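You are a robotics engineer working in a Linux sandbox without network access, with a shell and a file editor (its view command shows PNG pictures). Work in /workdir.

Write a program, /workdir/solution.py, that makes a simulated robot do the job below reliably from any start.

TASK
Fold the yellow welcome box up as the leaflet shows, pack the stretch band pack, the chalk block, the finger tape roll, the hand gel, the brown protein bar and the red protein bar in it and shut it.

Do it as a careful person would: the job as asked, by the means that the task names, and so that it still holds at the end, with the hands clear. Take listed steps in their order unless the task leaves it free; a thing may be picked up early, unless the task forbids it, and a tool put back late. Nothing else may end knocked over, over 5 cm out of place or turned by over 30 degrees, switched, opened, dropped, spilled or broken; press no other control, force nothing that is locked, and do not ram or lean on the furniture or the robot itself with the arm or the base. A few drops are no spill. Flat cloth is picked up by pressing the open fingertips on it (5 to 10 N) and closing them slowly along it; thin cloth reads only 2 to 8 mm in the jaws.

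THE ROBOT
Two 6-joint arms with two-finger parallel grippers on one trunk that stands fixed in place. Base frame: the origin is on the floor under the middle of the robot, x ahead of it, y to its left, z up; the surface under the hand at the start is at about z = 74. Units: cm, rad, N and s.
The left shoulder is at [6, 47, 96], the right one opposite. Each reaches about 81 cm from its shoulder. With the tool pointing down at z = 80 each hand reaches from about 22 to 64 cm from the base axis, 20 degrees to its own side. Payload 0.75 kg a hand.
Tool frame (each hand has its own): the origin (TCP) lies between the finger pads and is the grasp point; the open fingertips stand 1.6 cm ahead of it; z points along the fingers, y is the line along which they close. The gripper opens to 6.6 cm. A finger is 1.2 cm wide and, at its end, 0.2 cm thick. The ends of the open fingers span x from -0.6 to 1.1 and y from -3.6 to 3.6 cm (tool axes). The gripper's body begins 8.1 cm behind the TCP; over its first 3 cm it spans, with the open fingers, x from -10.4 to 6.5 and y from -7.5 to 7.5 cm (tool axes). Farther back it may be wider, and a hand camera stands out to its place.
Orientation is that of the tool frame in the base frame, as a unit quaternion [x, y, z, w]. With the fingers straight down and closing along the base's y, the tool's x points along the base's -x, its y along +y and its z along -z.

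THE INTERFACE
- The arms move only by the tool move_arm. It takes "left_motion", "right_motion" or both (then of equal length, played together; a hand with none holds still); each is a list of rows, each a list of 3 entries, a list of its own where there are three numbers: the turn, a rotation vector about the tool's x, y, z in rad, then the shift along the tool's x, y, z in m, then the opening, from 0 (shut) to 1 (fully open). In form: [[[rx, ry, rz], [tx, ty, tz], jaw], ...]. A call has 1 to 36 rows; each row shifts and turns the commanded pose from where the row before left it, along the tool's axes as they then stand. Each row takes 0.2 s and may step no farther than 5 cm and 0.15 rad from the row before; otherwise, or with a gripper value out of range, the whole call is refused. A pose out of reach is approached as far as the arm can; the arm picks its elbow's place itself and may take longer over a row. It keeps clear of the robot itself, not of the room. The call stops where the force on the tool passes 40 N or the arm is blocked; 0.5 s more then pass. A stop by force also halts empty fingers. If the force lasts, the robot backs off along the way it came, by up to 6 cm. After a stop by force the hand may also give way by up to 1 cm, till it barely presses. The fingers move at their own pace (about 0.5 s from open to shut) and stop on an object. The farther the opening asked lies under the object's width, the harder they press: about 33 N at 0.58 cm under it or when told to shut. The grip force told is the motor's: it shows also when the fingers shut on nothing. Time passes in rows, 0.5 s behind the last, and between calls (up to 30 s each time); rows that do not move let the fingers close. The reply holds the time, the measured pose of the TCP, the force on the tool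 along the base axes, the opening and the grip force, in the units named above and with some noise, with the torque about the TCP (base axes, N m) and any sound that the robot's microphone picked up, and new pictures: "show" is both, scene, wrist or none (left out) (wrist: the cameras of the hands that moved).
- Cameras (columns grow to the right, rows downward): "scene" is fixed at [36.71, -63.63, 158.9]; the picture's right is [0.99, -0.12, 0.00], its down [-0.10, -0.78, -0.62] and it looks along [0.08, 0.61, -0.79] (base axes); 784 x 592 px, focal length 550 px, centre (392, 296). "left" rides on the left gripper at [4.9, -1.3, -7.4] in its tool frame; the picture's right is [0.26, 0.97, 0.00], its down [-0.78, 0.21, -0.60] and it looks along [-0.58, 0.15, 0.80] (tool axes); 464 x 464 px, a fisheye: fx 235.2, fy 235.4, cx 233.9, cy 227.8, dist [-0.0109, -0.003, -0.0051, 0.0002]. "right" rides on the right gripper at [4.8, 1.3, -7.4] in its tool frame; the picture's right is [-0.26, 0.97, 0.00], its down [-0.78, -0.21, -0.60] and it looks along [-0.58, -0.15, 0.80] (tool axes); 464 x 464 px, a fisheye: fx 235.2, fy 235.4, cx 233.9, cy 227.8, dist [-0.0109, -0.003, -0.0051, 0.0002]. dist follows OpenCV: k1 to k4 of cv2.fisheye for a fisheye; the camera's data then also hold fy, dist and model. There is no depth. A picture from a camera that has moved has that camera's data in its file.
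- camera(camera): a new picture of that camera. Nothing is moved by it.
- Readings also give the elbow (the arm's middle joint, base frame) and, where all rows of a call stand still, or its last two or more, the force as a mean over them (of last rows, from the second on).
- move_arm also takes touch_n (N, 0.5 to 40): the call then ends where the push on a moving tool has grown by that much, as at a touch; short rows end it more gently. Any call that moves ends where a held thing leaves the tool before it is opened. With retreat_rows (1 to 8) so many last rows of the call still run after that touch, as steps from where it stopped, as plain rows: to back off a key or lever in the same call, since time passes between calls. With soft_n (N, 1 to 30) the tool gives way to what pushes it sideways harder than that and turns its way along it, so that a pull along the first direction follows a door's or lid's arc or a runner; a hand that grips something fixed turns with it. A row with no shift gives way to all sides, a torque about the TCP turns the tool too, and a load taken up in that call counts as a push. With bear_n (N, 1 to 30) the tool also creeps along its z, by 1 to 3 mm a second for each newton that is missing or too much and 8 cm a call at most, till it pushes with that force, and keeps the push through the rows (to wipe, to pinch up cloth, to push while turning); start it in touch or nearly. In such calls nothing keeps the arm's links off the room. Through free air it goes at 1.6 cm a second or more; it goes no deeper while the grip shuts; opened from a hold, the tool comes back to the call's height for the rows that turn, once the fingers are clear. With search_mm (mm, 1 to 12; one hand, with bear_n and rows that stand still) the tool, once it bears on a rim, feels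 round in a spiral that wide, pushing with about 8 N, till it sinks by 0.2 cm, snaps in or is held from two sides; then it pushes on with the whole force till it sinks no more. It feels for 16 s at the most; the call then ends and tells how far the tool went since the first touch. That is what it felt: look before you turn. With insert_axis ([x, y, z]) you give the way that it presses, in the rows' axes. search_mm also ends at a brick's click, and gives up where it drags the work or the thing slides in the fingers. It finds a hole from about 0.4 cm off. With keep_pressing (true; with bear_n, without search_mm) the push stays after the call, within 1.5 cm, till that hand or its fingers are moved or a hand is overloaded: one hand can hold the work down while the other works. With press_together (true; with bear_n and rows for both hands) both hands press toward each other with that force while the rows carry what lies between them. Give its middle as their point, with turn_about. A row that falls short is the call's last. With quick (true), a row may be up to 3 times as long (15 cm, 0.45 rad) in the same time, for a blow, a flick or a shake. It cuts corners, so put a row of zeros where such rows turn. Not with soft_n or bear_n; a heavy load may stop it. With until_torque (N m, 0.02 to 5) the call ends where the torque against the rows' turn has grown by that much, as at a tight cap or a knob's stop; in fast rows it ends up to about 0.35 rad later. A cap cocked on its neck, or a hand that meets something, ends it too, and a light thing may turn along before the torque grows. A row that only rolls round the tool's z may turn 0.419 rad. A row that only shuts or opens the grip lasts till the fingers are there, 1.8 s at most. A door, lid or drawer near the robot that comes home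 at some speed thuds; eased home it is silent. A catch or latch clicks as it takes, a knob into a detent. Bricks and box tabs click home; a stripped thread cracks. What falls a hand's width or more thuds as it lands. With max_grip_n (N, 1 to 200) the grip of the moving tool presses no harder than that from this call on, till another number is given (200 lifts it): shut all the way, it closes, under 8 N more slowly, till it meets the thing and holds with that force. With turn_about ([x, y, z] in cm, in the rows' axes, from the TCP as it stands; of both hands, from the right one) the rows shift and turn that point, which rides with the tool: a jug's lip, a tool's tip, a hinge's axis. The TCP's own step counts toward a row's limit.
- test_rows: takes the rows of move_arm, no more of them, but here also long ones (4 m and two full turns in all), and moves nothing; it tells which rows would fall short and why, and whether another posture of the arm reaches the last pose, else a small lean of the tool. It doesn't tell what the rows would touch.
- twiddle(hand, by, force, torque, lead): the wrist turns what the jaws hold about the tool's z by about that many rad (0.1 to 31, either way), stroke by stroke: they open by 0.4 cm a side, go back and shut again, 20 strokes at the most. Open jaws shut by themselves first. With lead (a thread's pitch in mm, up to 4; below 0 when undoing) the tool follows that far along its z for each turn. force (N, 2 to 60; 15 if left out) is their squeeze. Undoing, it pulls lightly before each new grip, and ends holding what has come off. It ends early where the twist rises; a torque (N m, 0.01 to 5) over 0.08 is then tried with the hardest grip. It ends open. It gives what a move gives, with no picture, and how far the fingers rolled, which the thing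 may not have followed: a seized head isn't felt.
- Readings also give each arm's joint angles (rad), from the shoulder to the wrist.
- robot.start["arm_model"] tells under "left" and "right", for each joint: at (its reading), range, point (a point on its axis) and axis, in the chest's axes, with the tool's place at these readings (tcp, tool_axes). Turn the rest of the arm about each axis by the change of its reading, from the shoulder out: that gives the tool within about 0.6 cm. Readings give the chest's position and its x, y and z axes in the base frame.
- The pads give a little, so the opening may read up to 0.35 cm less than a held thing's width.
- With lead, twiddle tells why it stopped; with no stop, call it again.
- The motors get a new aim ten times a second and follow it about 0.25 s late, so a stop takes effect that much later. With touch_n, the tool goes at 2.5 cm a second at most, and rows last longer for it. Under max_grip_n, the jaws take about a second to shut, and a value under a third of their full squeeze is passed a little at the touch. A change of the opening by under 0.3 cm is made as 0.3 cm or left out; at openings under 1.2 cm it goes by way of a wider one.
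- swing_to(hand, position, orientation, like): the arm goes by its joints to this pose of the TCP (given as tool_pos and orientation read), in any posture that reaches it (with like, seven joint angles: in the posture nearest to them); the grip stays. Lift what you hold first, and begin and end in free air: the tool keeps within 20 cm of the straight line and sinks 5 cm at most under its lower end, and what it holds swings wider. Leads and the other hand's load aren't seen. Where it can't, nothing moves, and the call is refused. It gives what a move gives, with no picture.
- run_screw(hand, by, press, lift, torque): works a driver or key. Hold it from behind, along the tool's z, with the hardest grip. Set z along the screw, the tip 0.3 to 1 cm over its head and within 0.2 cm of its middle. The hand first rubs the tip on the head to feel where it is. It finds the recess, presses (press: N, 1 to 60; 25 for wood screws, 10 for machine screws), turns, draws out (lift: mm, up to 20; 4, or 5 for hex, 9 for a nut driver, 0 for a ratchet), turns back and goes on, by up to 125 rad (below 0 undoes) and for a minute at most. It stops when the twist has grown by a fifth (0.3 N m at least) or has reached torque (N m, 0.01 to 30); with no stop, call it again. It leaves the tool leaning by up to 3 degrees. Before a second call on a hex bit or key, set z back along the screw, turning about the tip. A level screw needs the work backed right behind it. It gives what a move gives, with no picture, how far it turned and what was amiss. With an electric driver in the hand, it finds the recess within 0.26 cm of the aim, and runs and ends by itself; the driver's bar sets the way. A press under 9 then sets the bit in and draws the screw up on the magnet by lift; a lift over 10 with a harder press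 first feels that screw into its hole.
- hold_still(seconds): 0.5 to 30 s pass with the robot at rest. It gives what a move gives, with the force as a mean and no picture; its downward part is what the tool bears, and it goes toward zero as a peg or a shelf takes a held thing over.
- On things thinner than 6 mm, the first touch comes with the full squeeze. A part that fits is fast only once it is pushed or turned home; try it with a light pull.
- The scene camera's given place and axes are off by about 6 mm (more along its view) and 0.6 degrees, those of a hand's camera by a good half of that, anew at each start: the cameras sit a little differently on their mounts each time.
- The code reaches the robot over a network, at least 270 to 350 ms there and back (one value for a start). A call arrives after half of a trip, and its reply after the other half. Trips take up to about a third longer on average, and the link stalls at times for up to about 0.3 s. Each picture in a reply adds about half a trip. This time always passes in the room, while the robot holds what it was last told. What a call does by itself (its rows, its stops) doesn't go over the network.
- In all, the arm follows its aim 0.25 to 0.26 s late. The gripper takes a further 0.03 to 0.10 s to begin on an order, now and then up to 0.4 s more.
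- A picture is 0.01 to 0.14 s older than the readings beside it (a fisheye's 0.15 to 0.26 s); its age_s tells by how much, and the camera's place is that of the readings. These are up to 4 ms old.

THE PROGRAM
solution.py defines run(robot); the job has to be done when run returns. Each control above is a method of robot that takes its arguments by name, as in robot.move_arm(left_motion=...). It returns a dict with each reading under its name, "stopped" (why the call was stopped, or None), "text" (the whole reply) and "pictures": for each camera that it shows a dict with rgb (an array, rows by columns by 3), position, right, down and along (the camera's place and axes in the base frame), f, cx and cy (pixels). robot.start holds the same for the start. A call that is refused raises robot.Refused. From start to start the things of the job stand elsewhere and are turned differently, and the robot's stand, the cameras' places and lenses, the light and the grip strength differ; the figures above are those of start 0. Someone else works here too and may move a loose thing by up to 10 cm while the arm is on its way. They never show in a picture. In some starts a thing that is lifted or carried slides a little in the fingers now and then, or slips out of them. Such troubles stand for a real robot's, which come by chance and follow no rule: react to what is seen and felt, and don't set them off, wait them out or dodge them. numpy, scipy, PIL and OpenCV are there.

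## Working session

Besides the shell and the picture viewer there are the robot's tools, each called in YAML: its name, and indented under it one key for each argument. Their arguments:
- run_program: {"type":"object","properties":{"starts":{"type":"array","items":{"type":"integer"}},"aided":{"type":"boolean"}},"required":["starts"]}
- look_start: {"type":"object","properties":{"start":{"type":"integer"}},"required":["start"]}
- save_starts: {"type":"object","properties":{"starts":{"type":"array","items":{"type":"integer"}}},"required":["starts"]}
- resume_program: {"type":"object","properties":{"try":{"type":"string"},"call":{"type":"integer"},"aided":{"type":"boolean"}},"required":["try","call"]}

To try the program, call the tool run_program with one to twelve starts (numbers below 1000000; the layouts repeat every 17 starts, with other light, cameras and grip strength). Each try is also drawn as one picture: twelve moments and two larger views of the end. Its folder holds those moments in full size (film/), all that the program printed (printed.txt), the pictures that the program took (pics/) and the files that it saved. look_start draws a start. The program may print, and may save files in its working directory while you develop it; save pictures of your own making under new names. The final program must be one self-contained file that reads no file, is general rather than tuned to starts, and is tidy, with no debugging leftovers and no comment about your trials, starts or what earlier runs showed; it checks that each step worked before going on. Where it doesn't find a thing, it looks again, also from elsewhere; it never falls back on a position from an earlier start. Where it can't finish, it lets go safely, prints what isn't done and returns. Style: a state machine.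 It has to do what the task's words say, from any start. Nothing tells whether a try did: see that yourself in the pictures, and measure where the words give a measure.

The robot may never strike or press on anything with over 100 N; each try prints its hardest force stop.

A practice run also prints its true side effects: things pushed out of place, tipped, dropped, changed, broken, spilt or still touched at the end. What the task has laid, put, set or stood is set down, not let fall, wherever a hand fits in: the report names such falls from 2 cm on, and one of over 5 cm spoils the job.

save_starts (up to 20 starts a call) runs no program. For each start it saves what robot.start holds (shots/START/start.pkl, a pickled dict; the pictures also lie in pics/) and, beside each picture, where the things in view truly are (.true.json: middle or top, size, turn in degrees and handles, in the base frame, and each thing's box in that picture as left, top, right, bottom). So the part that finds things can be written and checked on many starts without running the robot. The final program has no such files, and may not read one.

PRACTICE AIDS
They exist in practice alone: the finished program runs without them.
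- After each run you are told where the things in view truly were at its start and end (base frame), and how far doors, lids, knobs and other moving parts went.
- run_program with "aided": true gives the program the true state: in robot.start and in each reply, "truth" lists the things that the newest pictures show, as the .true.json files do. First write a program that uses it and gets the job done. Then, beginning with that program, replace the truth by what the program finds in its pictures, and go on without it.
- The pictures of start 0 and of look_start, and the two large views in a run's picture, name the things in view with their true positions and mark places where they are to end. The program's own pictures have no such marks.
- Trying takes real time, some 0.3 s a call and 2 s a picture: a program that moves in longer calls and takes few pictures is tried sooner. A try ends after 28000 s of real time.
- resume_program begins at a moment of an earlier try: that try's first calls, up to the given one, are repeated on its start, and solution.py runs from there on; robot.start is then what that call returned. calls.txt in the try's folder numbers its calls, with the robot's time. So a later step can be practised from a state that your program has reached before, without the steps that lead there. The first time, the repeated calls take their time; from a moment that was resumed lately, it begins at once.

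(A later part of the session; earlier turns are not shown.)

```bash
cd /workdir; sed -n 301,600p dev/hands.py; cat dev/packer.py
```

```text
        R, outer = hinge.tool(arm, -tilt, lean, flip)
        flush = 88 - tilt
        first = min(hinge.width * np.sin(np.radians(min(rest, 90))), 1.7)
        poses = []
        for angle in np.linspace(rest, peak, count):
            depth = max(first, np.interp(angle, (30, flush), (0.0, 1.7)))
            tip = hinge.point(along, hinge.width, angle, CARD / 2) - hinge.radial(max(angle, flush)) * depth
            push = hinge.radial(angle + 90) * hinge.torque(angle, rest) / (hinge.width - depth * (angle > flush))
            thrust = -hinge.radial(angle) * np.interp(angle, (30, 60), (4, 0)) - UP * 3 * (tip[2] < TABLE + 0.3)
            poses.append(touching(R, tip, FULL_OPENING, outer, push + thrust))
        return [Pose(R, poses[0].p + hinge.out * 1.2, FULL_OPENING, poses[0].load * [0, 0, 1, 0, 0, 0])] + poses

    def fold_flap(self, arm, name, alongs, panel, peak, hold=31, press=0, dwell=0, slant=10):
        """Fold a flap about its level hinge to a peak angle, from which it springs back part of the way.

        The front wall is started at its rim, where two creases share the bend."""
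        flat = bool(self.box.folds[name] < 20)
        if flat:
            self.note_folds(dict.fromkeys(ROLLED if name == 'front' else [name], 0.0))
        hinge = Hinge(self.box, name)
        first_hinge, first_peak = (Hinge(self.box, 'rim'), 43) if name == 'front' else (Hinge(self.box, name), 36)

        def poses(*option, count):
            return self.sweep_poses(arm, name, peak, *option, count)

        def all_poses(*option, count):
            first, *rest = poses(*option, count=count)
            return [first] + [self.edge_pose(arm, first_hinge, *option, first_peak)] * flat + rest

        def dislike(along, tilt, lean, flip):
            return alongs.index(along) / 10 + abs(tilt - slant) / 20 + lean / 100 - flip / 10

        def unease(point, along, *_):
            edge, lift = hinge.point(along, hinge.width, 0), hinge.torque(90, 0) / hinge.width
            centre = ((point * hold - edge * lift) / (hold - lift) - self.box.p) @ self.box.R
            tipping = (PANELS[panel].normals @ centre[:2] - PANELS[panel].offsets).max()
            return abs((point - edge) @ hinge.axis) / 12 + max(0, tipping + 0.7)
        option = self.set_to_work(arm, product(alongs, (slant, 15), range(0, 46, 5), (1, -1)), all_poses, carried_by(name),
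                                  dislike, panel, unease, hold)
        felt = np.zeros(3)
        if flat:
            first_hinge = Hinge(self.box, 'rim' if name == 'front' else name)
            felt = self.start_flap(arm, first_hinge, option, first_peak)
            self.note_folds({name: np.degrees(0.9 / hinge.width)} | ({'inner': 18} if name == 'front' else {}))
        way = [pose._replace(p=pose.p + felt) for pose in poses(*option, count=15)]
        self.go(arm, way[0], step=1.5)
        self.go(arm, *way[1:], step=0.8)
        if press:
            self.go(arm, Pose(load=arm.load * (1 + press / np.linalg.norm(arm.load[:3]))))
        if dwell:
            self.rig.wait(dwell)
        self.note_folds({name: max(self.box.folds[name], rest_after(peak))})
        self.go(arm, *[raised(pose, 0.3) for pose in poses(*option, count=5)[:0:-1]], step=1.5)
        self.lift(arm)

    def ear_poses(self, name, angles, z, flip):
        """Poses in which the jaws hold an ear by its top edge as it goes round its upright hinge."""
        hinge = Hinge(self.box.folded({PANELS[name].parent: 88}), name)
        return [with_tip_at(tool_axes(z, y=hinge.radial(angle + 90) * flip), 0.0, 0, hinge.point(0, 3.6, angle) + UP * 1.1)
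                for angle in angles]

    def turn_ear(self, arm, name, peak):
        rest = self.box.folds[name]
        away = Hinge(self.box, name).middle - arm.kin.shoulder

        def poses(lean, flip, count):
            way = self.ear_poses(name, np.linspace(rest, peak, count), leaning(away, lean), flip)
            return [way[0]._replace(jaw=4.5)] + way
        lean, flip = self.set_to_work(arm, product(range(0, 16, 5), (-1, 1)), poses, carried_by(PANELS[name].parent),
                                      lambda lean, flip: lean / 12, 'base',
                                      lambda point, *_: np.linalg.norm(point - self.box.p) / 20, 28)
        way = poses(lean, flip, count=13)
        self.go(arm, way[0], step=2)
        self.grip_card(arm, way[1], name)
        self.go(arm, *way[2:], step=1.0)
        self.rig.wait(10)
        self.note_folds({name: rest_after(peak)})
        back = self.ear_poses(name, np.linspace(peak, rest_after(peak), 6), leaning(away, lean), flip)
        self.go(arm, *back, back[-1]._replace(jaw=3.0), rest=2, step=1.5, max_grip_n=200)
        self.lift(arm)

    def grip_card(self, arm, pose, name):
        self.go(arm, pose, rest=3, max_grip_n=20)
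        if not 0.1 < arm.opening < 0.8:
            raise Setback(f'the jaws miss the {name}')

    def roll_pose(self, arm, along, lean, total):
        """The inner finger stands the front wall up and rolls the inner wall over, the outer one behind the wall.

        At first it pushes close to the rim, so that the first of the rim's two creases takes its share of the bend."""
        front, rest = Hinge(self.box, 'front'), self.box.folds['front']
        box = self.box.folded({'front': min(total, 91), 'rim': np.clip(total - 91, 0, 90), 'inner': max(total - 181, 0)})
        hinge, angle = Hinge(box, 'inner'), box.folds['inner']
        R, outer = front.tool(arm, -np.interp(total, (120, 175), (32, 0)), lean)
        radius = np.interp(total, (50, 88, 205, 243), (3.7, 1.1, 1.1, 3.7))
        point, push = hinge.point(along, radius, angle, CARD / 2), hinge.radial(angle + 90)
        tip = tip_against(R, -outer, point, push, hinge.radial(angle), np.interp(total, (50, 80), (1.6, 0)))
        span = (front.middle - tip) @ front.out + np.interp(total, (170, 215), (1.3, 0.25))
        force = (-front.out * np.interp(total, (min(rest, 85), 91, 115, 150, 190), (0, 2, 5, 4, 0))
                 - UP * np.interp(total, (100, 130, 180, 205, 243), (0, 5, 11, 12, 8)))
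        return with_tip_at(R, np.clip(span, 0, FULL_OPENING), -outer, tip, force)

    def stand_up_poses(self, arm, along, lean):
        """Poses in which the outer finger stands up a front wall that has been rolled once and has sprung open."""
        front, poses = Hinge(self.box, 'front'), []
        for angle, tilt, jaw in ((32, 45, 6.6), (50, 45, 6.6), (65, 40, 6.6), (80, 30, 6.0), (91, 25, 4.9), (91, 12, 4.7)):
            R, outer = front.tool(arm, -tilt, lean)
            poses.append(with_tip_at(R, jaw, outer, front.point(along, 4.3, angle, 0.3), front.radial(angle + 90) * 3 * (angle > 50)))
        return poses

    def roll_front(self, arm):
        """Roll the front wall over the ears till its tabs catch in their slots."""
        def poses(along, lean, count):
            if self.box.folds['inner'] > 45:
                return self.stand_up_poses(arm, along, lean)
            return [self.roll_pose(arm, along, lean, total) for total in np.linspace(self.box.folds['front'] - 8, 190, count + 3)]
        option = self.set_to_work(arm, product((0, -2, 2), range(0, 21, 5)), poses, carried_by('front'),
                                  lambda along, lean: abs(along) / 10 + lean / 100, 'base',
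                                  lambda point, along, _: np.abs((point - self.box(along, 0)) @ self.box.R) @ [1 / 8, 1 / 25, 0], 31)
        way, last = poses(*option, count=16), [self.roll_pose(arm, *option, total) for total in np.linspace(199, 243, 6)]
        self.go(arm, way[0])
        self.go(arm, *way[1:], *last[:2], step=0.9)
        self.lift(self.other(arm))
        self.rig.go(arm, *last[2:], step=0.9)
        self.clamp_front(arm)

    def clamp_front(self, arm):
        """With the jaws astride the front wall: squeeze the inner wall upright, and let it slip down in an ever lighter grip."""
        hinge = Hinge(self.box, 'front')
        self.note_folds(ROLLED_UP)
        for _ in range(8):
            arm.rebase()
            tip = arm.p + arm.R[:, 2] * 1.6
            p = arm.p + hinge.out * ((hinge.middle - tip) @ hinge.out - 0.33) + UP * (TABLE + 1.3 - tip[2])
            self.rig.go(arm, Pose(p=p, jaw=arm.opening + 0.35 * (arm.jaw == 0), load=np.r_[-UP * 12, 0, 0, 0]), rest=2, step=0.4)
            arm.rebase()
            self.rig.go(arm, Pose(jaw=0.0), rest=6, max_grip_n=200)
            if arm.opening < 1.0:
                break
        arm.rebase()
        for grip, push in ((15, 20), (9, 15), (6, 12)):
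            self.rig.go(arm, Pose(load=np.r_[-UP * push, 0, 0, 0]), rest=4, max_grip_n=grip)
        self.rig.go(arm, Pose(), Pose(jaw=FULL_OPENING), rest=1, max_grip_n=200)
        self.lift(arm)

    def clamp_again(self, arm):
        self.straddle_front(arm, self.box, 2.0)
        self.clamp_front(arm)

    def rim_pose(self, arm, force=0.0):
        """The pose in which the shut fingertips lie across the rim of the front wall."""
        away = 2 * level(self.box(0, 8) - arm.kin.shoulder) - self.box.R[:, 1] * np.sign(arm.kin.shoulder[1])
        R = tool_axes(leaning(away, 5), x=-away)
        return with_tip_at(R, 0.0, 0, self.box(0, 8.1, 5.85), leaning(away, 2.5) * force)

    def press_rim(self, arm):
        """Press on the rim, so that the tabs go home."""
        self.travel(arm, above(self.rim_pose(arm), self.box))
        self.confirm(arm)
        pose = self.rim_pose(arm)
        self.go(arm, raised(pose, 1.2))
        self.rig.settle(arm)
        self.rig.go(arm, pose, self.rim_pose(arm, 22), step=0.5, rest=3)
        self.rig.go(arm, pose, raised(pose, 3))
        self.lift(arm)

    def pinch_poses(self, arm, angles, along, lean):
        """Poses in which the jaws hold the tuck flap as the lid and back wall rise by these angles."""
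        poses = []
        for angle in angles:
            lid = min(angle * 0.6, 17)
            box = self.box.folded({'back': angle - lid * 0.75, 'lid': lid})
            R, _ = Hinge(box.folded({'back': 0}), 'lid').tool(arm, angle + box.folds['tuck'] - 90, lean)
            poses.append(with_tip_at(R, 0.0, 0, Hinge(box, 'tuck').point(along, 2.6, box.folds['tuck'])))
        return poses

    def lid_poses(self, arm, states):
        """Poses in which the shut fingers push on the lid's outside, for back wall and lid angles and depths from its edge."""
        away = level(level(self.box(0, -10) - arm.kin.shoulder) + self.box.R[:, 1])
        poses = []
        for back, lid, depth in states:
            R = tool_axes(leaning(away, np.interp(back + lid, (40, 120), (35, 46))), x=-away)
            hinge = Hinge(self.box.folded({'back': back}), 'lid')
            point, push = hinge.point(0, hinge.width - depth, lid, CARD / 2), hinge.radial(lid + 90)
            tips = [tip_against(R, finger, point, push, hinge.radial(lid), depth) for finger in (-1, 1)]
            poses.append(with_tip_at(R, 0.0, 0, min(tips, key=lambda tip: tip @ push), push))
        return poses

    def behind(self, pose, distance):
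        return Pose(pose.R, pose.p - self.box.R[:, 1] * distance, pose.jaw)

    def raise_back(self, arm):
        """Lift the lid by its tuck flap till a finger fits under it, then push it on till the back wall stands."""
        def pinch(along, lean, count):
            way = self.pinch_poses(arm, np.linspace(0, 64, count), along, lean)
            return [way[0]._replace(jaw=5.0)] + way
        option = self.set_to_work(arm, product((0, 3), range(0, 31, 10)), pinch, carried_by('back'),
                                  lambda along, lean: along / 10 + lean / 100, 'base',
                                  lambda point, *_: np.linalg.norm(point - self.box(0, 3)) / 8, 16,
                                  self.box.folded({'back': 90, 'lid': 22}))
        if self.box.folds['back'] < 12:
            way = pinch(*option, count=9)
            self.go(arm, way[0]._replace(p=way[0].p - way[0].R[:, 2] * 4), way[0], step=2)
            self.grip_card(arm, way[1], 'tuck flap')
            self.go(arm, *way[2:], step=1.5)
            self.go(arm, *way[8:3:-1], way[4]._replace(jaw=5.0), rest=2, max_grip_n=200)
            self.note_folds({'back': 18, 'lid': 0})
            self.lift(arm)
        way = self.lid_poses(arm, [(10, 0, 1), (20, 2, 1.5), (30, 5, 2.5), (45, 8, 3.5), (60, 10, 6), (75, 12, 8), (88, 13, 8), (90, 17, 8)])
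        self.travel(arm, self.behind(way[0], 6))
        self.go(arm, *way, step=1.5)
        self.rig.wait(3)
        self.note_folds({'back': 45, 'lid': 0})
        self.go(arm, *way[:1:-1], self.behind(way[2], 7), step=2.5)

    def brace_pose(self, end, height):
        """The pose in which the open fingertips touch the front (1) or back (-1) wall from outside."""
        outward = self.box.R[:, 1] * end
        R = tool_axes(leaning(-outward, 47), x=outward)
        return Pose(R, self.box(0, end * 8.8, height) - R @ np.array([-0.1, 0, 1.6]), FULL_OPENING)

    def corner_pose(self, lid, tuck, push=0.0, hover=0.0):
        """The pose in which one fingertip lies on the lid and the other on the tuck flap, astride their crease."""
        hinge = Hinge(self.box.folded({'back': 90, 'lid': lid}), 'tuck')
        upper, lower = hinge.point(0, -2.6, 0, CARD / 2 + hover), hinge.point(0, 2.6, tuck, CARD / 2)
        R = tool_axes(np.cross(unit(upper - lower), hinge.axis), x=-self.box.R[:, 0])
        force = hinge.radial(tuck + 90) * push + hinge.up * (hover < 0.5)
        return Pose(R, (upper + lower) / 2 - R @ lowest_corner(R), np.linalg.norm(upper - lower), np.r_[force, 0, 0, 0])

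    def tuck_lid_in(self, front, rear):
        """One hand brings the lid over; the other takes it by its corner and leads the tuck flap in behind the front wall."""
        self.travel(front, self.behind(raised(self.brace_pose(1, 3.2), 6), -2))
        self.confirm(front)
        brace = self.brace_pose(1, 3.2)
        self.go(front, self.behind(brace, -1), self.behind(brace, -0.1), step=1.5)
        low = min(self.box.folds['back'] - 10, 28)
        way = self.lid_poses(rear, [(low, 0, 2.5), (45, 8, 3.5), (60, 18, 5), (75, 28, 6), (86, 38, 7), (90, 48, 7), (90, 55, 8), (90, 61, 8)])
        self.travel(rear, self.behind(way[0], 6))
        self.note_folds({'back': 90, 'lid': 61})
        self.go(rear, *way, step=1.5)
        tuck = self.box.folds['tuck']
        corner = self.corner_pose(62, tuck, hover=0.8)
        self.go(front, self.behind(raised(brace, 3), -5), self.behind(raised(corner, 3), -9), self.behind(raised(corner, 3), -2))
        self.go(front, corner, self.corner_pose(65, tuck + 4, 0.5, 0.3), step=1)
        brace = self.brace_pose(-1, 1.5)
        self.go(rear, self.behind(raised(way[-1], 2), 6), self.behind(raised(brace, 5), 5), self.behind(brace, 2))
        self.go(rear, brace, step=0.7)
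        states = [(66, 90, 2.5), (67, 112, 5), (73, 112, 5), (79, 112, 5), (81, 85, 0)]
        way = [self.corner_pose(*state) for state in states]
        self.go(front, *way, self.behind(raised(way[-1], 1), -2), self.behind(raised(way[-1], 5), -3), step=0.6)
        self.note_folds({'back': 88, 'lid': 83, 'tuck': 90})
        self.go(rear, self.behind(brace, 3), self.behind(raised(brace, 9), 7))

    def press_lid(self, arm):
        """Press the lid down with one finger till the other one rests on the front wall."""
        def pose(force=0.0):
            return touching(tool_axes(-UP, x=-self.box.R[:, 0]), self.box(0, 6.7, 5.8), 3.0, force=-UP * force)
        self.travel(arm, above(pose(), self.box))
        self.go(arm, raised(pose(), 2.6))
        self.go(arm, pose(), pose(8), step=0.6, rest=2)
        self.note_folds({'back': 88, 'lid': 92})
        self.lift(arm)


LOOKOUTS = ((-6, 25), (9, 25), (0, 2), (-10, 12), (15, 12), (0, 33), (19, 24), (16, 0), (-14, 0))


class Packer(Folder):
    """Finding the things, and carrying them into the box."""

    def __init__(self, robot):
        super().__init__(robot)
        self.overviews, self.first_places, self.last_held = {}, {}, {}
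        self.packed = []
        self.set_down = None

    def patches(self, view, thing, floor, misfit):
        return [lying for lying in find_thing(view, self.left.table_tint, thing, floor) if lying.misfit < misfit]

    def seen_again(self, view, thing, lying, misfit):
        return next((seen for seen in self.patches(view, thing, lying.p[2], misfit) if apart(seen.p, lying.p) < 2.0), None)

    def supports(self, point):
        """The heights at which a thing may lie flat at this place, the lowest first."""
        u, v, _ = (point - self.box.p) @ self.box.R
        return [TABLE] if abs(u) > 10.6 or abs(v) > 8.6 else [TABLE + CARD, TABLE + CARD + LAYER]

    def seek(self, arm, thing):
        """Look for a thing in front of the box, then around and in it; closer pictures must agree.

        One that has been handled may have fallen askew, and is looked for first where the jaws last were at it."""
        handled = thing in self.last_held
        spots = [tuple((self.last_held[thing] - self.box.p) @ self.box.R)[:2]] if handled else []
        for spot in (*spots, *LOOKOUTS):
            if spot not in self.overviews:
                self.overviews[spot] = self.view_down(arm, self.box(*spot), 17)
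            for rough in self.patches(self.overviews[spot], thing, TABLE + handled, 4.5 if spot in spots else 2.0 + handled)[:2]:
                if handled and spot in spots and apart(rough.p, self.last_held[thing]) > 14:
                    continue
                lying, views = (self.range_on if handled else self.look_closer)(arm, thing, rough)
                if lying:
                    return lying, [*views, *self.overviews.values()]
        raise Setback(f'the {thing.name} is not to be seen')

    def view_over(self, arm, point):
        return self.view_down(arm, point * [1, 1, 0] + UP * TABLE - level(point - arm.kin.shoulder) * 4, 15)

    def look_closer(self, arm, thing, rough):
        view = self.view_over(arm, rough.p)
        return self.seen_again(view, thing, rough, 1.2), [view]

    def range_on(self, arm, thing, rough):
        """Where a thing lies and how high, from two pictures."""
        middle = rough.p - self.box.R[:, 1] * 4 * (len(self.supports(rough.p)) > 1)
        views = [self.view_over(arm, middle + self.box.R[:, 0] * aside) for aside in (5, -5)]
        pairs = [pair for floor in TABLE + np.arange(-0.4, 5, 0.2)
                 for pair in product(*[self.patches(view, thing, floor, 5.0) for view in views])
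                 if max(apart(seen.p, rough.p) for seen in pair) < 3.5]
        pair = min(pairs, key=lambda pair: apart(pair[0].p, pair[1].p) + (pair[0].misfit + pair[1].misfit) / 10, default=None)
        if pair is None or apart(pair[0].p, pair[1].p) > 1.0:
            return None, views
        lying = min(pair, key=lambda seen: seen.misfit)._replace(p=(pair[0].p + pair[1].p) / 2)
        for floor in self.supports(lying.p):
            if abs(lying.p[2] - floor) < 0.7 or lying.p[2] < floor < TABLE + 1:
                return lying._replace(p=np.r_[lying.p[:2], floor]), views
        return lying, views

    def room_beside(self, box, lying, thing):
        """How wide the gap is between a box and a thing outside it, and the way from the thing to the box."""
        middle = (lying.p - box.p) @ box.R
        way = box.R @ np.r_[middle[:2].clip([-10.8, -8.8], [10.8, 8.8]) - middle[:2], 0]
        half = np.abs(unit(way) @ spin(UP, lying.heading))[:2] @ thing.size[:2] / 2
        return np.linalg.norm(way) - half, unit(way)

    def make_room(self, arm, thing, lying, place):
        """Slide the box away from a thing that lies too close to it, or back if it is far from its place."""
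        home = flat_box(*place, self.box.folds)
        goal = self.box if self.lies_near(place, 6.5) else home
        gap, way = self.room_beside(goal, lying, thing)
        if self.supports(lying.p) == [TABLE] and gap < 3.2:
            aside = goal.p + way * (4.5 - gap) - home.p
            goal = flat_box(*(home.p + unit(aside) * min(np.linalg.norm(aside), 5.5))[:2], goal.yaw, goal.folds)
        if apart(goal.p, self.box.p) < 1.2:
            return False
        self.haul(arm, goal)
        self.overviews.clear()
        return True

    def carry(self, arm, thing, lying, views):
        self.first_places.setdefault(thing, lying)
        width = thing.size[1]
        room = room_around(views, arm.table_tint, lying, thing)

        def poses(turn, flip, lean, play, shift):
            return [grasp_pose(lying, turn, lean, min(width + play, FULL_OPENING), shift),
                    grasp_pose(slot_in(self.box, thing), flip, lean, width + 0.6, shift)]

        def dislike(turn, flip, lean, play, shift):
            pick = poses(turn, flip, lean, play, shift)[0]
            roll = 1 + level(pick.R[:, 0]) @ level(pick.p - arm.kin.shoulder)
            spare = room(balls(arm, [pick])[0, :FINGER_BALL_COUNT])
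            return (abs(lean - 10) / 40 + roll / 3 + flip / 360 - play * 1.4 + abs(shift) / 2.5
                    - min(*spare, 0.5) / 2 - min(*spare[:2], 0) * 2)
        shifts = np.array([0, -0.2, 0.2, -0.39, 0.39]) * thing.size[0] if thing.symmetry == 180 else [0]
        options = product(range(0, 360, thing.symmetry), (0, 180), range(-30, 31, 5), (1.5, 0.8), shifts)
        option = choose(dislike, candidates(arm, options, poses, self.box, far=max(FAR_LIMIT, lying.p[0] + 4)))
        self.travel(arm, above(poses(*option)[0], self.box))
        seen = self.seen_again(self.view(arm), thing, lying, lying.misfit * 2 + 1)
        if seen is None:
            raise Setback(f'the {thing.name} has moved')
        twist = (seen.heading - lying.heading + thing.symmetry / 2) % thing.symmetry - thing.symmetry / 2
        lying = Lying(seen.p, lying.heading + twist * (thing.symmetry >= 90), lying.misfit)
        pick = poses(*option)[0]
        self.pick_up(arm, thing, lying, pick)
        if abs(arm.opening - width) > 0.6 or lying.p[2] not in self.supports(lying.p):
            self.lay_flat(arm, thing, min(lying.p[2] - self.supports(lying.p)[0], 2.5))
            raise Setback(f'the {thing.name} lay askew')
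        self.travel(arm, above(poses(*option)[1], self.box)._replace(jaw=0.0))
        view = self.view(arm)
        if abs(arm.opening - width) > 0.8:
            raise Setback(f'the {thing.name} has slipped out of the jaws')
        self.locate(view)
        put = poses(*option)[1]
        self.set_down = (thing, put._replace(p=put.p - self.slide(arm, view, thing, pick, lying)))
        self.put_down(arm)

    def pick_up(self, arm, thing, lying, pose):
        self.hover(arm, pose)
        if self.seen_again(self.view(arm), thing, lying, lying.misfit * 2 + 3) is None:
            raise Setback(f'the {thing.name} has moved')
        self.last_held.setdefault(thing, pose.p)
        for stage in (raised(pose, 0.7), pose):
            self.go(arm, stage, step=0.9)
            if arm.p[2] - stage.p[2] > 0.65:
                raise Setback(f'a finger does not get down beside the {thing.name}')
        self.go(arm, Pose(jaw=0.0), rest=3, max_grip_n=thing.squeeze)
        self.set_down = (thing, pose)
        if not thing.size[2] - 0.6 < arm.opening < thing.size[1] + 1.0:
            raise Setback(f'the jaws miss the {thing.name}')

    def lay_flat(self, arm, thing, hang):
        """Put a thing that hangs askew in the jaws back where it first lay, the hand tilted so that it comes to lie flat."""
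        def poses(turn, bank):
            R, p, jaw, _ = grasp_pose(self.first_places[thing], turn, 0, FULL_OPENING)
            R = spin(R[:, 0], bank) @ R
            return [Pose(R, p + UP * (1.5 + hang / 2) + level(R[:, 2]) * thing.size[1] / 2, jaw)]
        option = choose(lambda *option: (poses(*option)[0].R[:, 0] - poses(*option)[0].R[:, 2]) @ (U + V) / 2,
                        candidates(arm, product((0, 180), (-42, 42)), poses, self.box))
        pose = poses(*option)[0]._replace(jaw=0.0)
        self.go(arm, raised(above(Pose(*arm.aim, 0.0), self.box), hang))
        self.travel(arm, raised(above(pose, self.box), hang))
        self.set_down = (thing, pose)
        self.put_down(arm, FULL_OPENING)

    def slide(self, arm, view, thing, pick, lying):
        """How far a held thing has slid along the jaws."""
        held = arm.p + arm.R @ ((lying.p - pick.p) @ pick.R)
        along = level(arm.R[:, 0])
        for seen in self.patches(view, thing, held[2], 0.8)[:1]:
            if 0.8 < np.linalg.norm(seen.p - held) < 3:
                return along * ((seen.p - held) @ along)
        return np.zeros(3)

    def hover(self, arm, pose):
        self.go(arm, above(pose, self.box), above(pose, self.box, 0.4))
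        self.rig.settle(arm)

    def put_down(self, arm, play=0.7):
        """Set what the jaws hold down at the place meant for it, and let go."""
        thing, pose = self.set_down
        pose = pose._replace(jaw=0.0)
        if arm.opening > 1 and np.linalg.norm(arm.p - pose.p) > 1:
            if apart(arm.p, pose.p) > 4 or arm.lost:
                self.travel(arm, above(pose, self.box))
            self.hover(arm, pose)
            self.go(arm, pose, step=0.9)
        self.set_down, self.last_held[thing] = None, arm.p
        self.rig.go(arm, Pose(jaw=min(arm.opening + play, FULL_OPENING)), rest=1)
        self.rig.go(arm, above(Pose(*arm.aim), self.box), Pose(jaw=FULL_OPENING), step=2, max_grip_n=200)

    def is_packed(self, arm, thing):
        slot = slot_in(self.box, thing)
        for view_of in (self.view, lambda arm: self.view_over(arm, slot.p - self.box.R[:, 1] * 4)):
            for seen in self.patches(view_of(arm), thing, slot.p[2], 1.5):
                u, v, _ = (seen.p - slot.p) @ self.box.R
                if abs(u) < 1.3 and abs(v) < 1.3 + 0.7 * (thing.slot[2] > 0):
                    return True
        return False
```

run_program:
  starts: [130,131,132,133,134,135,136,137,138,139,140,141]
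  aided: true

```text
start 130: the program ran to its end; ended at 1031 s after 431 calls; force stops 0; side effects: none; picture: runs/086_start130/film.png
truly, at the start (base frame, cm): yellow welcome box middle [41.0, -3.5, 74.1], turned 167.0 degrees; stretch band pack middle [49.1, 32.9, 75.0], turned 14.0 degrees; yellow welcome box inside top [41.0, -3.7, 74.3], turned 167.0 degrees; chalk block middle [47.5, 22.2, 75.1], turned -65.0 degrees; finger tape roll middle [59.7, 35.1, 75.2], turned -83.0 degrees; hand gel middle [57.9, 25.6, 75.0], turned 10.0 degrees; brown protein bar middle [33.8, 22.7, 74.9], turned 10.0 degrees; red protein bar middle [34.6, 33.3, 74.9], turned 13.0 degrees; yellow welcome box right side middle [28.0, -0.4, 74.1], turned to 0.0 degrees (shut 90.0, open 0.0); yellow welcome box right front ear middle [30.6, 10.6, 74.1], turned to -0.0 degrees (shut 90.0, open 0.0); yellow welcome box right back ear middle [25.4, -11.3, 74.1], turned to 0.0 degrees (shut 90.0, open 0.0); yellow welcome box front wall middle [43.7, 7.6, 74.1], turned to -0.0 degrees (shut 90.0, open 0.0); dumbbell bar middle [36.5, 52.0, 76.1], turned 89.0 degrees; star collar middle [45.5, 46.0, 74.9], turned -56.0 degrees; yellow welcome box wall top middle [44.4, 10.6, 74.1], turned to -0.0 degrees (shut 90.0, open 0.0); yellow welcome box back wall middle [38.4, -14.6, 74.1], turned to -0.0 degrees (shut 90.0, open 0.0)
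truly, at the end (base frame, cm): yellow welcome box inside top [40.6, 3.5, 74.3], turned 180.0 degrees; yellow welcome box wall top middle [40.6, 12.1, 79.7], turned to 83.4 degrees (shut 90.0, open 0.0); star collar middle [45.5, 46.0, 74.9], turned -56.0 degrees; yellow welcome box front wall middle [40.6, 12.4, 76.9], turned to 89.5 degrees (shut 90.0, open 0.0); dumbbell bar middle [36.5, 52.0, 76.1], turned 89.0 degrees; yellow welcome box inner wall middle [40.6, 11.7, 77.0], turned to 95.8 degrees (shut 90.0, open 0.0); yellow welcome box lid flap middle [40.6, 11.2, 77.1], turned to 86.8 degrees (shut 90.0, open 0.0); small yellow plate middle [56.5, 40.5, 78.6], turned 0.0 degrees; medium green plate middle [56.5, 44.9, 79.6], turned 0.0 degrees; large red plate middle [56.5, 49.3, 80.3], turned 0.0 degrees; yellow welcome box back wall middle [40.6, -5.1, 76.9], turned to 87.8 degrees (shut 90.0, open 0.0); yellow welcome box right side middle [29.9, 3.7, 76.9], turned to 89.6 degrees (shut 90.0, open 0.0); yellow welcome box right lid wing middle [30.5, 3.3, 77.4], turned to 92.2 degrees (shut 90.0, open 0.0); yellow welcome box lid middle [40.6, 3.0, 79.5], turned to 93.1 degrees (shut 90.0, open 0.0); large red plate middle [56.5, 53.7, 80.3], turned 0.0 degrees; yellow welcome box left side middle [51.3, 3.7, 76.9], turned to 89.6 degrees (shut 90.0, open 0.0)
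truly, parts that move: yellow welcome box right side turns from 90 (shut) to 0 (open) degrees: 0 at the start, 0 to 145.8 on the way, 89.6 at the end; yellow welcome box right front ear turns from 90 (shut) to 0 (open) degrees: -0 at the start, -27.4 to 149.9 on the way, 89.6 at the end; yellow welcome box right back ear turns from 90 (shut) to 0 (open) degrees: 0 at the start, -27.3 to 150.1 on the way, 89.5 at the end; yellow welcome box front wall turns from 90 (shut) to 0 (open) degrees: -0 at the start, -0.1 to 91 on the way, 89.5 at the end; yellow welcome box wall top turns from 90 (shut) to 0 (open) degrees: -0 at the start, -0 to 96.9 on the way, 83.4 at the end; yellow welcome box back wall turns from 90 (shut) to 0 (open) degrees: -0 at the start, -0.1 to 90.4 on the way, 87.8 at the end; yellow welcome box lid flap turns from 90 (shut) to 0 (open) degrees: 0 at the start, 0 to 123.7 on the way, 86.8 at the end; yellow welcome box lid turns from 90 (shut) to 0 (open) degrees: 0 at the start, -0.9 to 93.1 on the way, 93.1 at the end
#431 The box is folded, packed and shut.

start 131: the program ran to its end; ended at 1129 s after 489 calls; force stops 0; side effects: none; picture: runs/086_start131/film.png
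truly, at the start (base frame, cm): yellow welcome box middle [39.9, -2.0, 74.1], turned -169.0 degrees; stretch band pack middle [46.4, 34.9, 75.0], turned 7.0 degrees; yellow welcome box inside top [39.9, -2.2, 74.3], turned -169.0 degrees; chalk block middle [46.8, 24.5, 75.1], turned -88.0 degrees; finger tape roll middle [58.7, 34.5, 75.2], turned -88.0 degrees; hand gel middle [55.7, 25.5, 75.0], turned -17.0 degrees; brown protein bar middle [34.8, 27.7, 74.9], turned 4.0 degrees; red protein bar middle [33.5, 34.1, 74.9], turned 2.0 degrees; yellow welcome box right side middle [26.7, -4.5, 74.1], turned to 0.0 degrees (shut 90.0, open 0.0); yellow welcome box front wall middle [37.7, 9.2, 74.1], turned to -0.0 degrees (shut 90.0, open 0.0); yellow welcome box back wall middle [42.0, -13.2, 74.1], turned to -0.0 degrees (shut 90.0, open 0.0); yellow welcome box right front ear middle [24.6, 6.5, 74.1], turned to -0.0 degrees (shut 90.0, open 0.0); yellow welcome box wall top middle [37.2, 12.2, 74.1], turned to -0.0 degrees (shut 90.0, open 0.0); yellow welcome box right back ear middle [28.8, -15.6, 74.1], turned to 0.0 degrees (shut 90.0, open 0.0); yellow welcome box inner wall middle [36.6, 15.2, 74.1], turned to -0.0 degrees (shut 90.0, open 0.0); yellow welcome box left side middle [53.1, 0.5, 74.1], turned to 0.0 degrees (shut 90.0, open 0.0)
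truly, at the end (base frame, cm): yellow welcome box wall top middle [41.8, 12.6, 79.7], turned to 83.9 degrees (shut 90.0, open 0.0); star collar middle [45.5, 46.0, 74.9], turned -56.0 degrees; dumbbell bar middle [36.5, 52.0, 76.1], turned 89.0 degrees; yellow welcome box lid flap middle [41.8, 11.7, 79.1], turned to 91.5 degrees (shut 90.0, open 0.0); yellow welcome box front wall middle [41.8, 13.0, 76.9], turned to 89.5 degrees (shut 90.0, open 0.0); yellow welcome box inner wall middle [41.8, 12.2, 77.0], turned to 95.3 degrees (shut 90.0, open 0.0); small yellow plate middle [56.5, 40.5, 78.6], turned 175.0 degrees; medium green plate middle [56.5, 44.9, 79.6], turned 0.0 degrees; large red plate middle [56.5, 49.3, 80.3], turned 0.0 degrees; yellow welcome box right lid wing middle [31.6, 4.1, 78.4], turned to 91.4 degrees (shut 90.0, open 0.0); yellow welcome box right side middle [31.1, 4.3, 76.9], turned to 88.9 degrees (shut 90.0, open 0.0); yellow welcome box lid middle [41.8, 3.5, 80.5], turned to 86.6 degrees (shut 90.0, open 0.0); yellow welcome box back wall middle [41.8, -4.5, 76.9], turned to 87.3 degrees (shut 90.0, open 0.0); star collar middle [45.5, 57.0, 74.9], turned -90.0 degrees; large red plate middle [56.5, 53.7, 80.3], turned 0.0 degrees; yellow welcome box left side middle [52.5, 4.3, 76.9], turned to 88.9 degrees (shut 90.0, open 0.0)
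truly, parts that move: yellow welcome box right side turns from 90 (shut) to 0 (open) degrees: 0 at the start, 0 to 141.6 on the way, 88.9 at the end; yellow welcome box front wall turns from 90 (shut) to 0 (open) degrees: -0 at the start, -0.1 to 89.9 on the way, 89.5 at the end; yellow welcome box back wall turns from 90 (shut) to 0 (open) degrees: -0 at the start, -0.5 to 90.5 on the way, 87.3 at the end; yellow welcome box right front ear turns from 90 (shut) to 0 (open) degrees: -0 at the start, -14.3 to 149.5 on the way, 89.6 at the end; yellow welcome box wall top turns from 90 (shut) to 0 (open) degrees: -0 at the start, -0 to 97.2 on the way, 83.9 at the end; yellow welcome box right back ear turns from 90 (shut) to 0 (open) degrees: 0 at the start, -0.8 to 150.6 on the way, 89.4 at the end; yellow welcome box inner wall turns from 90 (shut) to 0 (open) degrees: -0 at the start, -0 to 107.8 on the way, 95.3 at the end; yellow welcome box left side turns from 90 (shut) to 0 (open) degrees: 0 at the start, 0 to 142.2 on the way, 88.9 at the end
#441 shut_lid: the lid does not stay shut
#452 shut_lid: the lid does not stay shut
#463 shut_lid: the lid does not stay shut
#474 shut_lid: the lid does not stay shut
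#485 shut_lid: the lid does not stay shut
#487 Not done: the lid is not shut

start 132: the program ran to its end; ended at 596 s after 238 calls; force stops 1, the hardest at 48 N; side effects: none; picture: runs/086_start132/film.png
truly, at the start (base frame, cm): yellow welcome box middle [40.7, -0.6, 74.1], turned -170.0 degrees; stretch band pack middle [47.5, 32.7, 75.0], turned -12.0 degrees; yellow welcome box inside top [40.7, -0.8, 74.3], turned -170.0 degrees; chalk block middle [47.0, 25.0, 75.1], turned -93.0 degrees; finger tape roll middle [56.8, 32.7, 75.2], turned -96.0 degrees; hand gel middle [59.8, 21.4, 75.0], turned -12.0 degrees; brown protein bar middle [33.4, 25.0, 74.9], turned 11.0 degrees; red protein bar middle [33.7, 34.6, 74.9], turned 9.0 degrees; yellow welcome box right side middle [27.4, -2.9, 74.1], turned to 0.0 degrees (shut 90.0, open 0.0); yellow welcome box right front ear middle [25.5, 8.2, 74.1], turned to -0.0 degrees (shut 90.0, open 0.0); star collar middle [45.5, 46.0, 74.9], turned -56.0 degrees; dumbbell bar middle [36.5, 52.0, 76.1], turned 89.0 degrees; small yellow plate middle [56.5, 40.5, 78.6], turned 0.0 degrees; medium green plate middle [56.5, 44.9, 79.6], turned 0.0 degrees; yellow welcome box right back ear middle [29.4, -14.0, 74.1], turned to 0.0 degrees (shut 90.0, open 0.0); yellow welcome box front wall middle [38.7, 10.7, 74.1], turned to -0.0 degrees (shut 90.0, open 0.0)
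truly, at the end (base frame, cm): yellow welcome box middle [42.2, -14.2, 74.1], turned -166.0 degrees; stretch band pack middle [47.5, 32.7, 75.0], turned -12.0 degrees; yellow welcome box inside top [42.2, -14.4, 74.3], turned -166.0 degrees; chalk block middle [47.0, 25.0, 75.1], turned -93.0 degrees; finger tape roll middle [56.8, 32.7, 75.2], turned -96.0 degrees; hand gel middle [59.8, 21.4, 75.0], turned -12.0 degrees; brown protein bar middle [33.4, 25.0, 74.9], turned 11.0 degrees; red protein bar middle [33.7, 34.6, 74.9], turned 9.0 degrees; yellow welcome box right back ear middle [36.4, -24.3, 77.1], turned to 88.7 degrees (shut 90.0, open 0.0); yellow welcome box right lid wing middle [35.5, -39.2, 74.2], turned to 0.4 degrees (shut 90.0, open 0.0); yellow welcome box right side middle [31.6, -16.8, 76.9], turned to 85.0 degrees (shut 90.0, open 0.0); yellow welcome box back wall middle [44.9, -25.3, 74.1], turned to 0.0 degrees (shut 90.0, open 0.0); yellow welcome box lid middle [47.4, -35.9, 74.1], turned to -0.0 degrees (shut 90.0, open 0.0); star collar middle [45.5, 46.0, 74.9], turned -56.0 degrees; dumbbell bar middle [36.5, 52.0, 76.1], turned 89.0 degrees; yellow welcome box left back ear middle [51.9, -20.5, 77.2], turned to 89.2 degrees (shut 90.0, open 0.0)
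truly, parts that move: yellow welcome box right side turns from 90 (shut) to 0 (open) degrees: 0 at the start, 0 to 142.5 on the way, 85 at the end; yellow welcome box right front ear turns from 90 (shut) to 0 (open) degrees: -0 at the start, -17.2 to 149.6 on the way, 89 at the end; yellow welcome box right back ear turns from 90 (shut) to 0 (open) degrees: 0 at the start, -17.2 to 149.7 on the way, 88.7 at the end; yellow welcome box front wall turns from 90 (shut) to 0 (open) degrees: -0 at the start, -0.1 to 91.8 on the way, 51.5 at the end; yellow welcome box right lid wing turns from 90 (shut) to 0 (open) degrees: 0 at the start, 0 to 0.5 on the way, 0.4 at the end; yellow welcome box lid flap turns from 90 (shut) to 0 (open) degrees: 0 at the start, 0 to 0.4 on the way, 0.4 at the end; yellow welcome box lid turns from 90 (shut) to 0 (open) degrees: 0 at the start, -0.2 to 0.1 on the way, -0 at the end; yellow welcome box back wall turns from 90 (shut) to 0 (open) degrees: -0 at the start, -0.4 to 0.2 on the way, 0 at the end
#200 STOP stopped in row 3 (left hand): the force on the tool passed its limit at 48 N (the readings are from after the stop); the commanded
#209 roll_front: the front wall springs open again
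#215 roll_front: a place is out of reach
#219 raise_front: a place is out of reach
#223 raise_front: a place is out of reach
#227 raise_front: a place is out of reach
#231 raise_front: a place is out of reach
#235 raise_front: a place is out of reach
#237 Not done: the box is not folded up; the stretch band pack is not packed; the chalk block is not packed; the finger tape roll is not packed; the hand gel is not packed; the brown protein bar is not packed; the red protein bar is not packed; the lid is not shut

start 133: the program ran to its end; ended at 1128 s after 457 calls; force stops 0; side effects: none; picture: runs/086_start133/film.png
truly, at the start (base frame, cm): yellow welcome box middle [44.4, -2.9, 74.1], turned -168.0 degrees; stretch band pack middle [45.8, 32.7, 75.0], turned -11.0 degrees; yellow welcome box inside top [44.4, -3.0, 74.3], turned -168.0 degrees; chalk block middle [45.2, 23.0, 75.1], turned -72.0 degrees; finger tape roll middle [58.2, 30.2, 75.2], turned -73.0 degrees; hand gel middle [61.4, 20.6, 75.0], turned -16.0 degrees; brown protein bar middle [33.4, 24.6, 74.9], turned 20.0 degrees; red protein bar middle [33.3, 34.0, 74.9], turned 11.0 degrees; small yellow plate middle [56.5, 40.5, 78.6], turned 0.0 degrees; medium green plate middle [56.5, 44.9, 79.6], turned 0.0 degrees; large red plate middle [56.5, 49.3, 80.3], turned 0.0 degrees; yellow welcome box right side middle [31.2, -5.7, 74.1], turned to 0.0 degrees (shut 90.0, open 0.0); yellow welcome box right front ear middle [28.9, 5.4, 74.1], turned to -0.0 degrees (shut 90.0, open 0.0); star collar middle [45.5, 46.0, 74.9], turned -56.0 degrees; large red plate middle [56.5, 53.7, 80.3], turned 0.0 degrees; dumbbell bar middle [36.5, 52.0, 76.1], turned 89.0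 degrees
truly, at the end (base frame, cm): yellow welcome box inside top [40.6, 3.9, 74.3], turned -179.0 degrees; yellow welcome box wall top middle [40.5, 12.4, 79.7], turned to 83.3 degrees (shut 90.0, open 0.0); yellow welcome box front wall middle [40.5, 12.7, 76.9], turned to 89.5 degrees (shut 90.0, open 0.0); star collar middle [45.5, 46.0, 74.9], turned -56.0 degrees; yellow welcome box inner wall middle [40.5, 12.0, 77.0], turned to 95.9 degrees (shut 90.0, open 0.0); dumbbell bar middle [36.5, 52.0, 76.1], turned 89.0 degrees; yellow welcome box lid flap middle [40.5, 11.6, 77.4], turned to 87.6 degrees (shut 90.0, open 0.0); small yellow plate middle [56.5, 40.5, 78.6], turned 0.0 degrees; medium green plate middle [56.5, 44.9, 79.6], turned 0.0 degrees; yellow welcome box right back ear middle [32.9, -4.4, 76.9], turned to 89.6 degrees (shut 90.0, open 0.0); large red plate middle [56.5, 49.3, 80.3], turned 0.0 degrees; yellow welcome box right lid wing middle [30.5, 3.6, 77.5], turned to 92.6 degrees (shut 90.0, open 0.0); yellow welcome box right side middle [29.9, 3.9, 76.9], turned to 89.3 degrees (shut 90.0, open 0.0); yellow welcome box lid middle [40.6, 3.3, 79.7], turned to 92.2 degrees (shut 90.0, open 0.0); yellow welcome box back wall middle [40.7, -4.7, 76.9], turned to 87.7 degrees (shut 90.0, open 0.0); star collar middle [45.5, 57.0, 74.9], turned -90.0 degrees
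truly, parts that move: yellow welcome box right side turns from 90 (shut) to 0 (open) degrees: 0 at the start, 0 to 143.6 on the way, 89.3 at the end; yellow welcome box right front ear turns from 90 (shut) to 0 (open) degrees: -0 at the start, -20.3 to 149.7 on the way, 89.6 at the end; yellow welcome box right lid wing turns from 90 (shut) to 0 (open) degrees: 0 at the start, 0 to 157.2 on the way, 92.6 at the end; yellow welcome box right back ear turns from 90 (shut) to 0 (open) degrees: 0 at the start, -20.2 to 150.5 on the way, 89.6 at the end; yellow welcome box lid turns from 90 (shut) to 0 (open) degrees: 0 at the start, -1.2 to 92.2 on the way, 92.2 at the end; yellow welcome box lid flap turns from 90 (shut) to 0 (open) degrees: 0 at the start, 0 to 120 on the way, 87.6 at the end; yellow welcome box back wall turns from 90 (shut) to 0 (open) degrees: -0 at the start, -0.6 to 90.4 on the way, 87.7 at the end; yellow welcome box front wall turns from 90 (shut) to 0 (open) degrees: -0 at the start, -0.1 to 89.9 on the way, 89.5 at the end
#457 The box is folded, packed and shut.

start 134: the program ran to its end; ended at 1204 s after 522 calls; force stops 1, the hardest at 44 N; side effects: none; picture: runs/086_start134/film.png
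truly, at the start (base frame, cm): yellow welcome box middle [43.1, -2.2, 74.1], turned 180.0 degrees; stretch band pack middle [49.1, 32.2, 75.0], turned -7.0 degrees; yellow welcome box inside top [43.1, -2.4, 74.3], turned 180.0 degrees; chalk block middle [47.5, 23.5, 75.1], turned -77.0 degrees; finger tape roll middle [59.0, 34.5, 75.2], turned -85.0 degrees; hand gel middle [59.7, 23.9, 75.0], turned 19.0 degrees; brown protein bar middle [33.2, 21.9, 74.9], turned 8.0 degrees; red protein bar middle [33.4, 32.0, 74.9], turned 13.0 degrees; yellow welcome box right side middle [29.7, -2.2, 74.1], turned to 0.0 degrees (shut 90.0, open 0.0); yellow welcome box right front ear middle [29.8, 9.0, 74.1], turned to -0.0 degrees (shut 90.0, open 0.0); yellow welcome box right back ear middle [29.7, -13.5, 74.1], turned to 0.0 degrees (shut 90.0, open 0.0); yellow welcome box front wall middle [43.2, 9.2, 74.1], turned to -0.0 degrees (shut 90.0, open 0.0); yellow welcome box wall top middle [43.2, 12.3, 74.1], turned to -0.0 degrees (shut 90.0, open 0.0); medium green plate middle [56.5, 44.9, 79.6], turned 0.0 degrees; small yellow plate middle [56.5, 40.5, 78.6], turned 0.0 degrees; yellow welcome box back wall middle [43.1, -13.7, 74.1], turned to -0.0 degrees (shut 90.0, open 0.0)
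truly, at the end (base frame, cm): yellow welcome box inside top [41.0, 3.6, 74.3], turned -179.0 degrees; yellow welcome box wall top middle [40.8, 12.2, 79.7], turned to 83.6 degrees (shut 90.0, open 0.0); star collar middle [45.5, 46.0, 74.9], turned -56.0 degrees; dumbbell bar middle [36.5, 52.0, 76.1], turned 89.0 degrees; yellow welcome box front wall middle [40.8, 12.5, 76.9], turned to 89.5 degrees (shut 90.0, open 0.0); yellow welcome box inner wall middle [40.8, 11.8, 77.0], turned to 95.7 degrees (shut 90.0, open 0.0); yellow welcome box lid flap middle [40.9, 11.3, 77.4], turned to 87.7 degrees (shut 90.0, open 0.0); small yellow plate middle [56.5, 40.5, 78.6], turned -98.0 degrees; medium green plate middle [56.5, 44.9, 79.6], turned 0.0 degrees; large red plate middle [56.5, 49.3, 80.3], turned 0.0 degrees; yellow welcome box back wall middle [41.1, -5.0, 76.9], turned to 87.8 degrees (shut 90.0, open 0.0); yellow welcome box lid middle [41.0, 3.1, 79.7], turned to 92.0 degrees (shut 90.0, open 0.0); yellow welcome box right lid wing middle [30.9, 3.3, 77.5], turned to 93.4 degrees (shut 90.0, open 0.0); yellow welcome box right side middle [30.3, 3.7, 76.9], turned to 89.3 degrees (shut 90.0, open 0.0); star collar middle [45.5, 57.0, 74.9], turned -90.0 degrees; large red plate middle [56.5, 53.7, 80.3], turned 0.0 degrees
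truly, parts that move: yellow welcome box right side turns from 90 (shut) to 0 (open) degrees: 0 at the start, 0 to 144.6 on the way, 89.3 at the end; yellow welcome box right front ear turns from 90 (shut) to 0 (open) degrees: -0 at the start, -23 to 149.9 on the way, 89.6 at the end; yellow welcome box right back ear turns from 90 (shut) to 0 (open) degrees: 0 at the start, -9.6 to 150.5 on the way, 89.7 at the end; yellow welcome box front wall turns from 90 (shut) to 0 (open) degrees: -0 at the start, -0.1 to 89.9 on the way, 89.5 at the end; yellow welcome box wall top turns from 90 (shut) to 0 (open) degrees: -0 at the start, -0 to 97.1 on the way, 83.6 at the end; yellow welcome box back wall turns from 90 (shut) to 0 (open) degrees: -0 at the start, -0.1 to 90.5 on the way, 87.8 at the end; yellow welcome box right lid wing turns from 90 (shut) to 0 (open) degrees: 0 at the start, 0 to 158.2 on the way, 93.4 at the end; yellow welcome box lid flap turns from 90 (shut) to 0 (open) degrees: 0 at the start, 0 to 108.3 on the way, 87.7 at the end
#188 STOP stopped in row 4 (left hand): the held thing left the tool; the commanded pose is now the measured one
#285 STOP stopped in row 3 (right hand): the force on the tool passed its limit at 44 N (the readings are from after the stop); the commande
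#285 crease_lid_flaps: an arm was stopped
#353 STOP stopped in row 6 (left hand): the held thing left the tool; the commanded pose is now the measured one
#353 pack: an arm was stopped
#371 pack: the stretch band pack has moved
#522 The box is folded, packed and shut.

start 135: the program ran to its end; ended at 283 s after 101 calls; force stops 0; side effects: none; picture: runs/086_start135/film.png
truly, at the start (base frame, cm): yellow welcome box middle [44.6, -0.1, 74.1], turned -163.0 degrees; stretch band pack middle [49.7, 33.5, 75.0], turned 4.0 degrees; yellow welcome box inside top [44.6, -0.3, 74.3], turned -163.0 degrees; chalk block middle [45.5, 26.5, 75.1], turned -96.0 degrees; finger tape roll middle [59.8, 29.1, 75.2], turned -82.0 degrees; hand gel middle [54.5, 22.5, 75.0], turned 5.0 degrees; brown protein bar middle [33.7, 23.1, 74.9], turned 20.0 degrees; red protein bar middle [35.0, 31.8, 74.9], turned -14.0 degrees; yellow welcome box right side middle [31.7, -4.0, 74.1], turned to 0.0 degrees (shut 90.0, open 0.0); yellow welcome box right front ear middle [28.5, 6.8, 74.1], turned to -0.0 degrees (shut 90.0, open 0.0); yellow welcome box front wall middle [41.3, 10.8, 74.1], turned to -0.0 degrees (shut 90.0, open 0.0); star collar middle [45.5, 46.0, 74.9], turned -56.0 degrees; yellow welcome box right back ear middle [35.0, -14.7, 74.1], turned to 0.0 degrees (shut 90.0, open 0.0); dumbbell bar middle [36.5, 52.0, 76.1], turned 89.0 degrees; yellow welcome box wall top middle [40.4, 13.8, 74.1], turned to -0.0 degrees (shut 90.0, open 0.0); small yellow plate middle [56.5, 40.5, 78.6], turned 0.0 degrees
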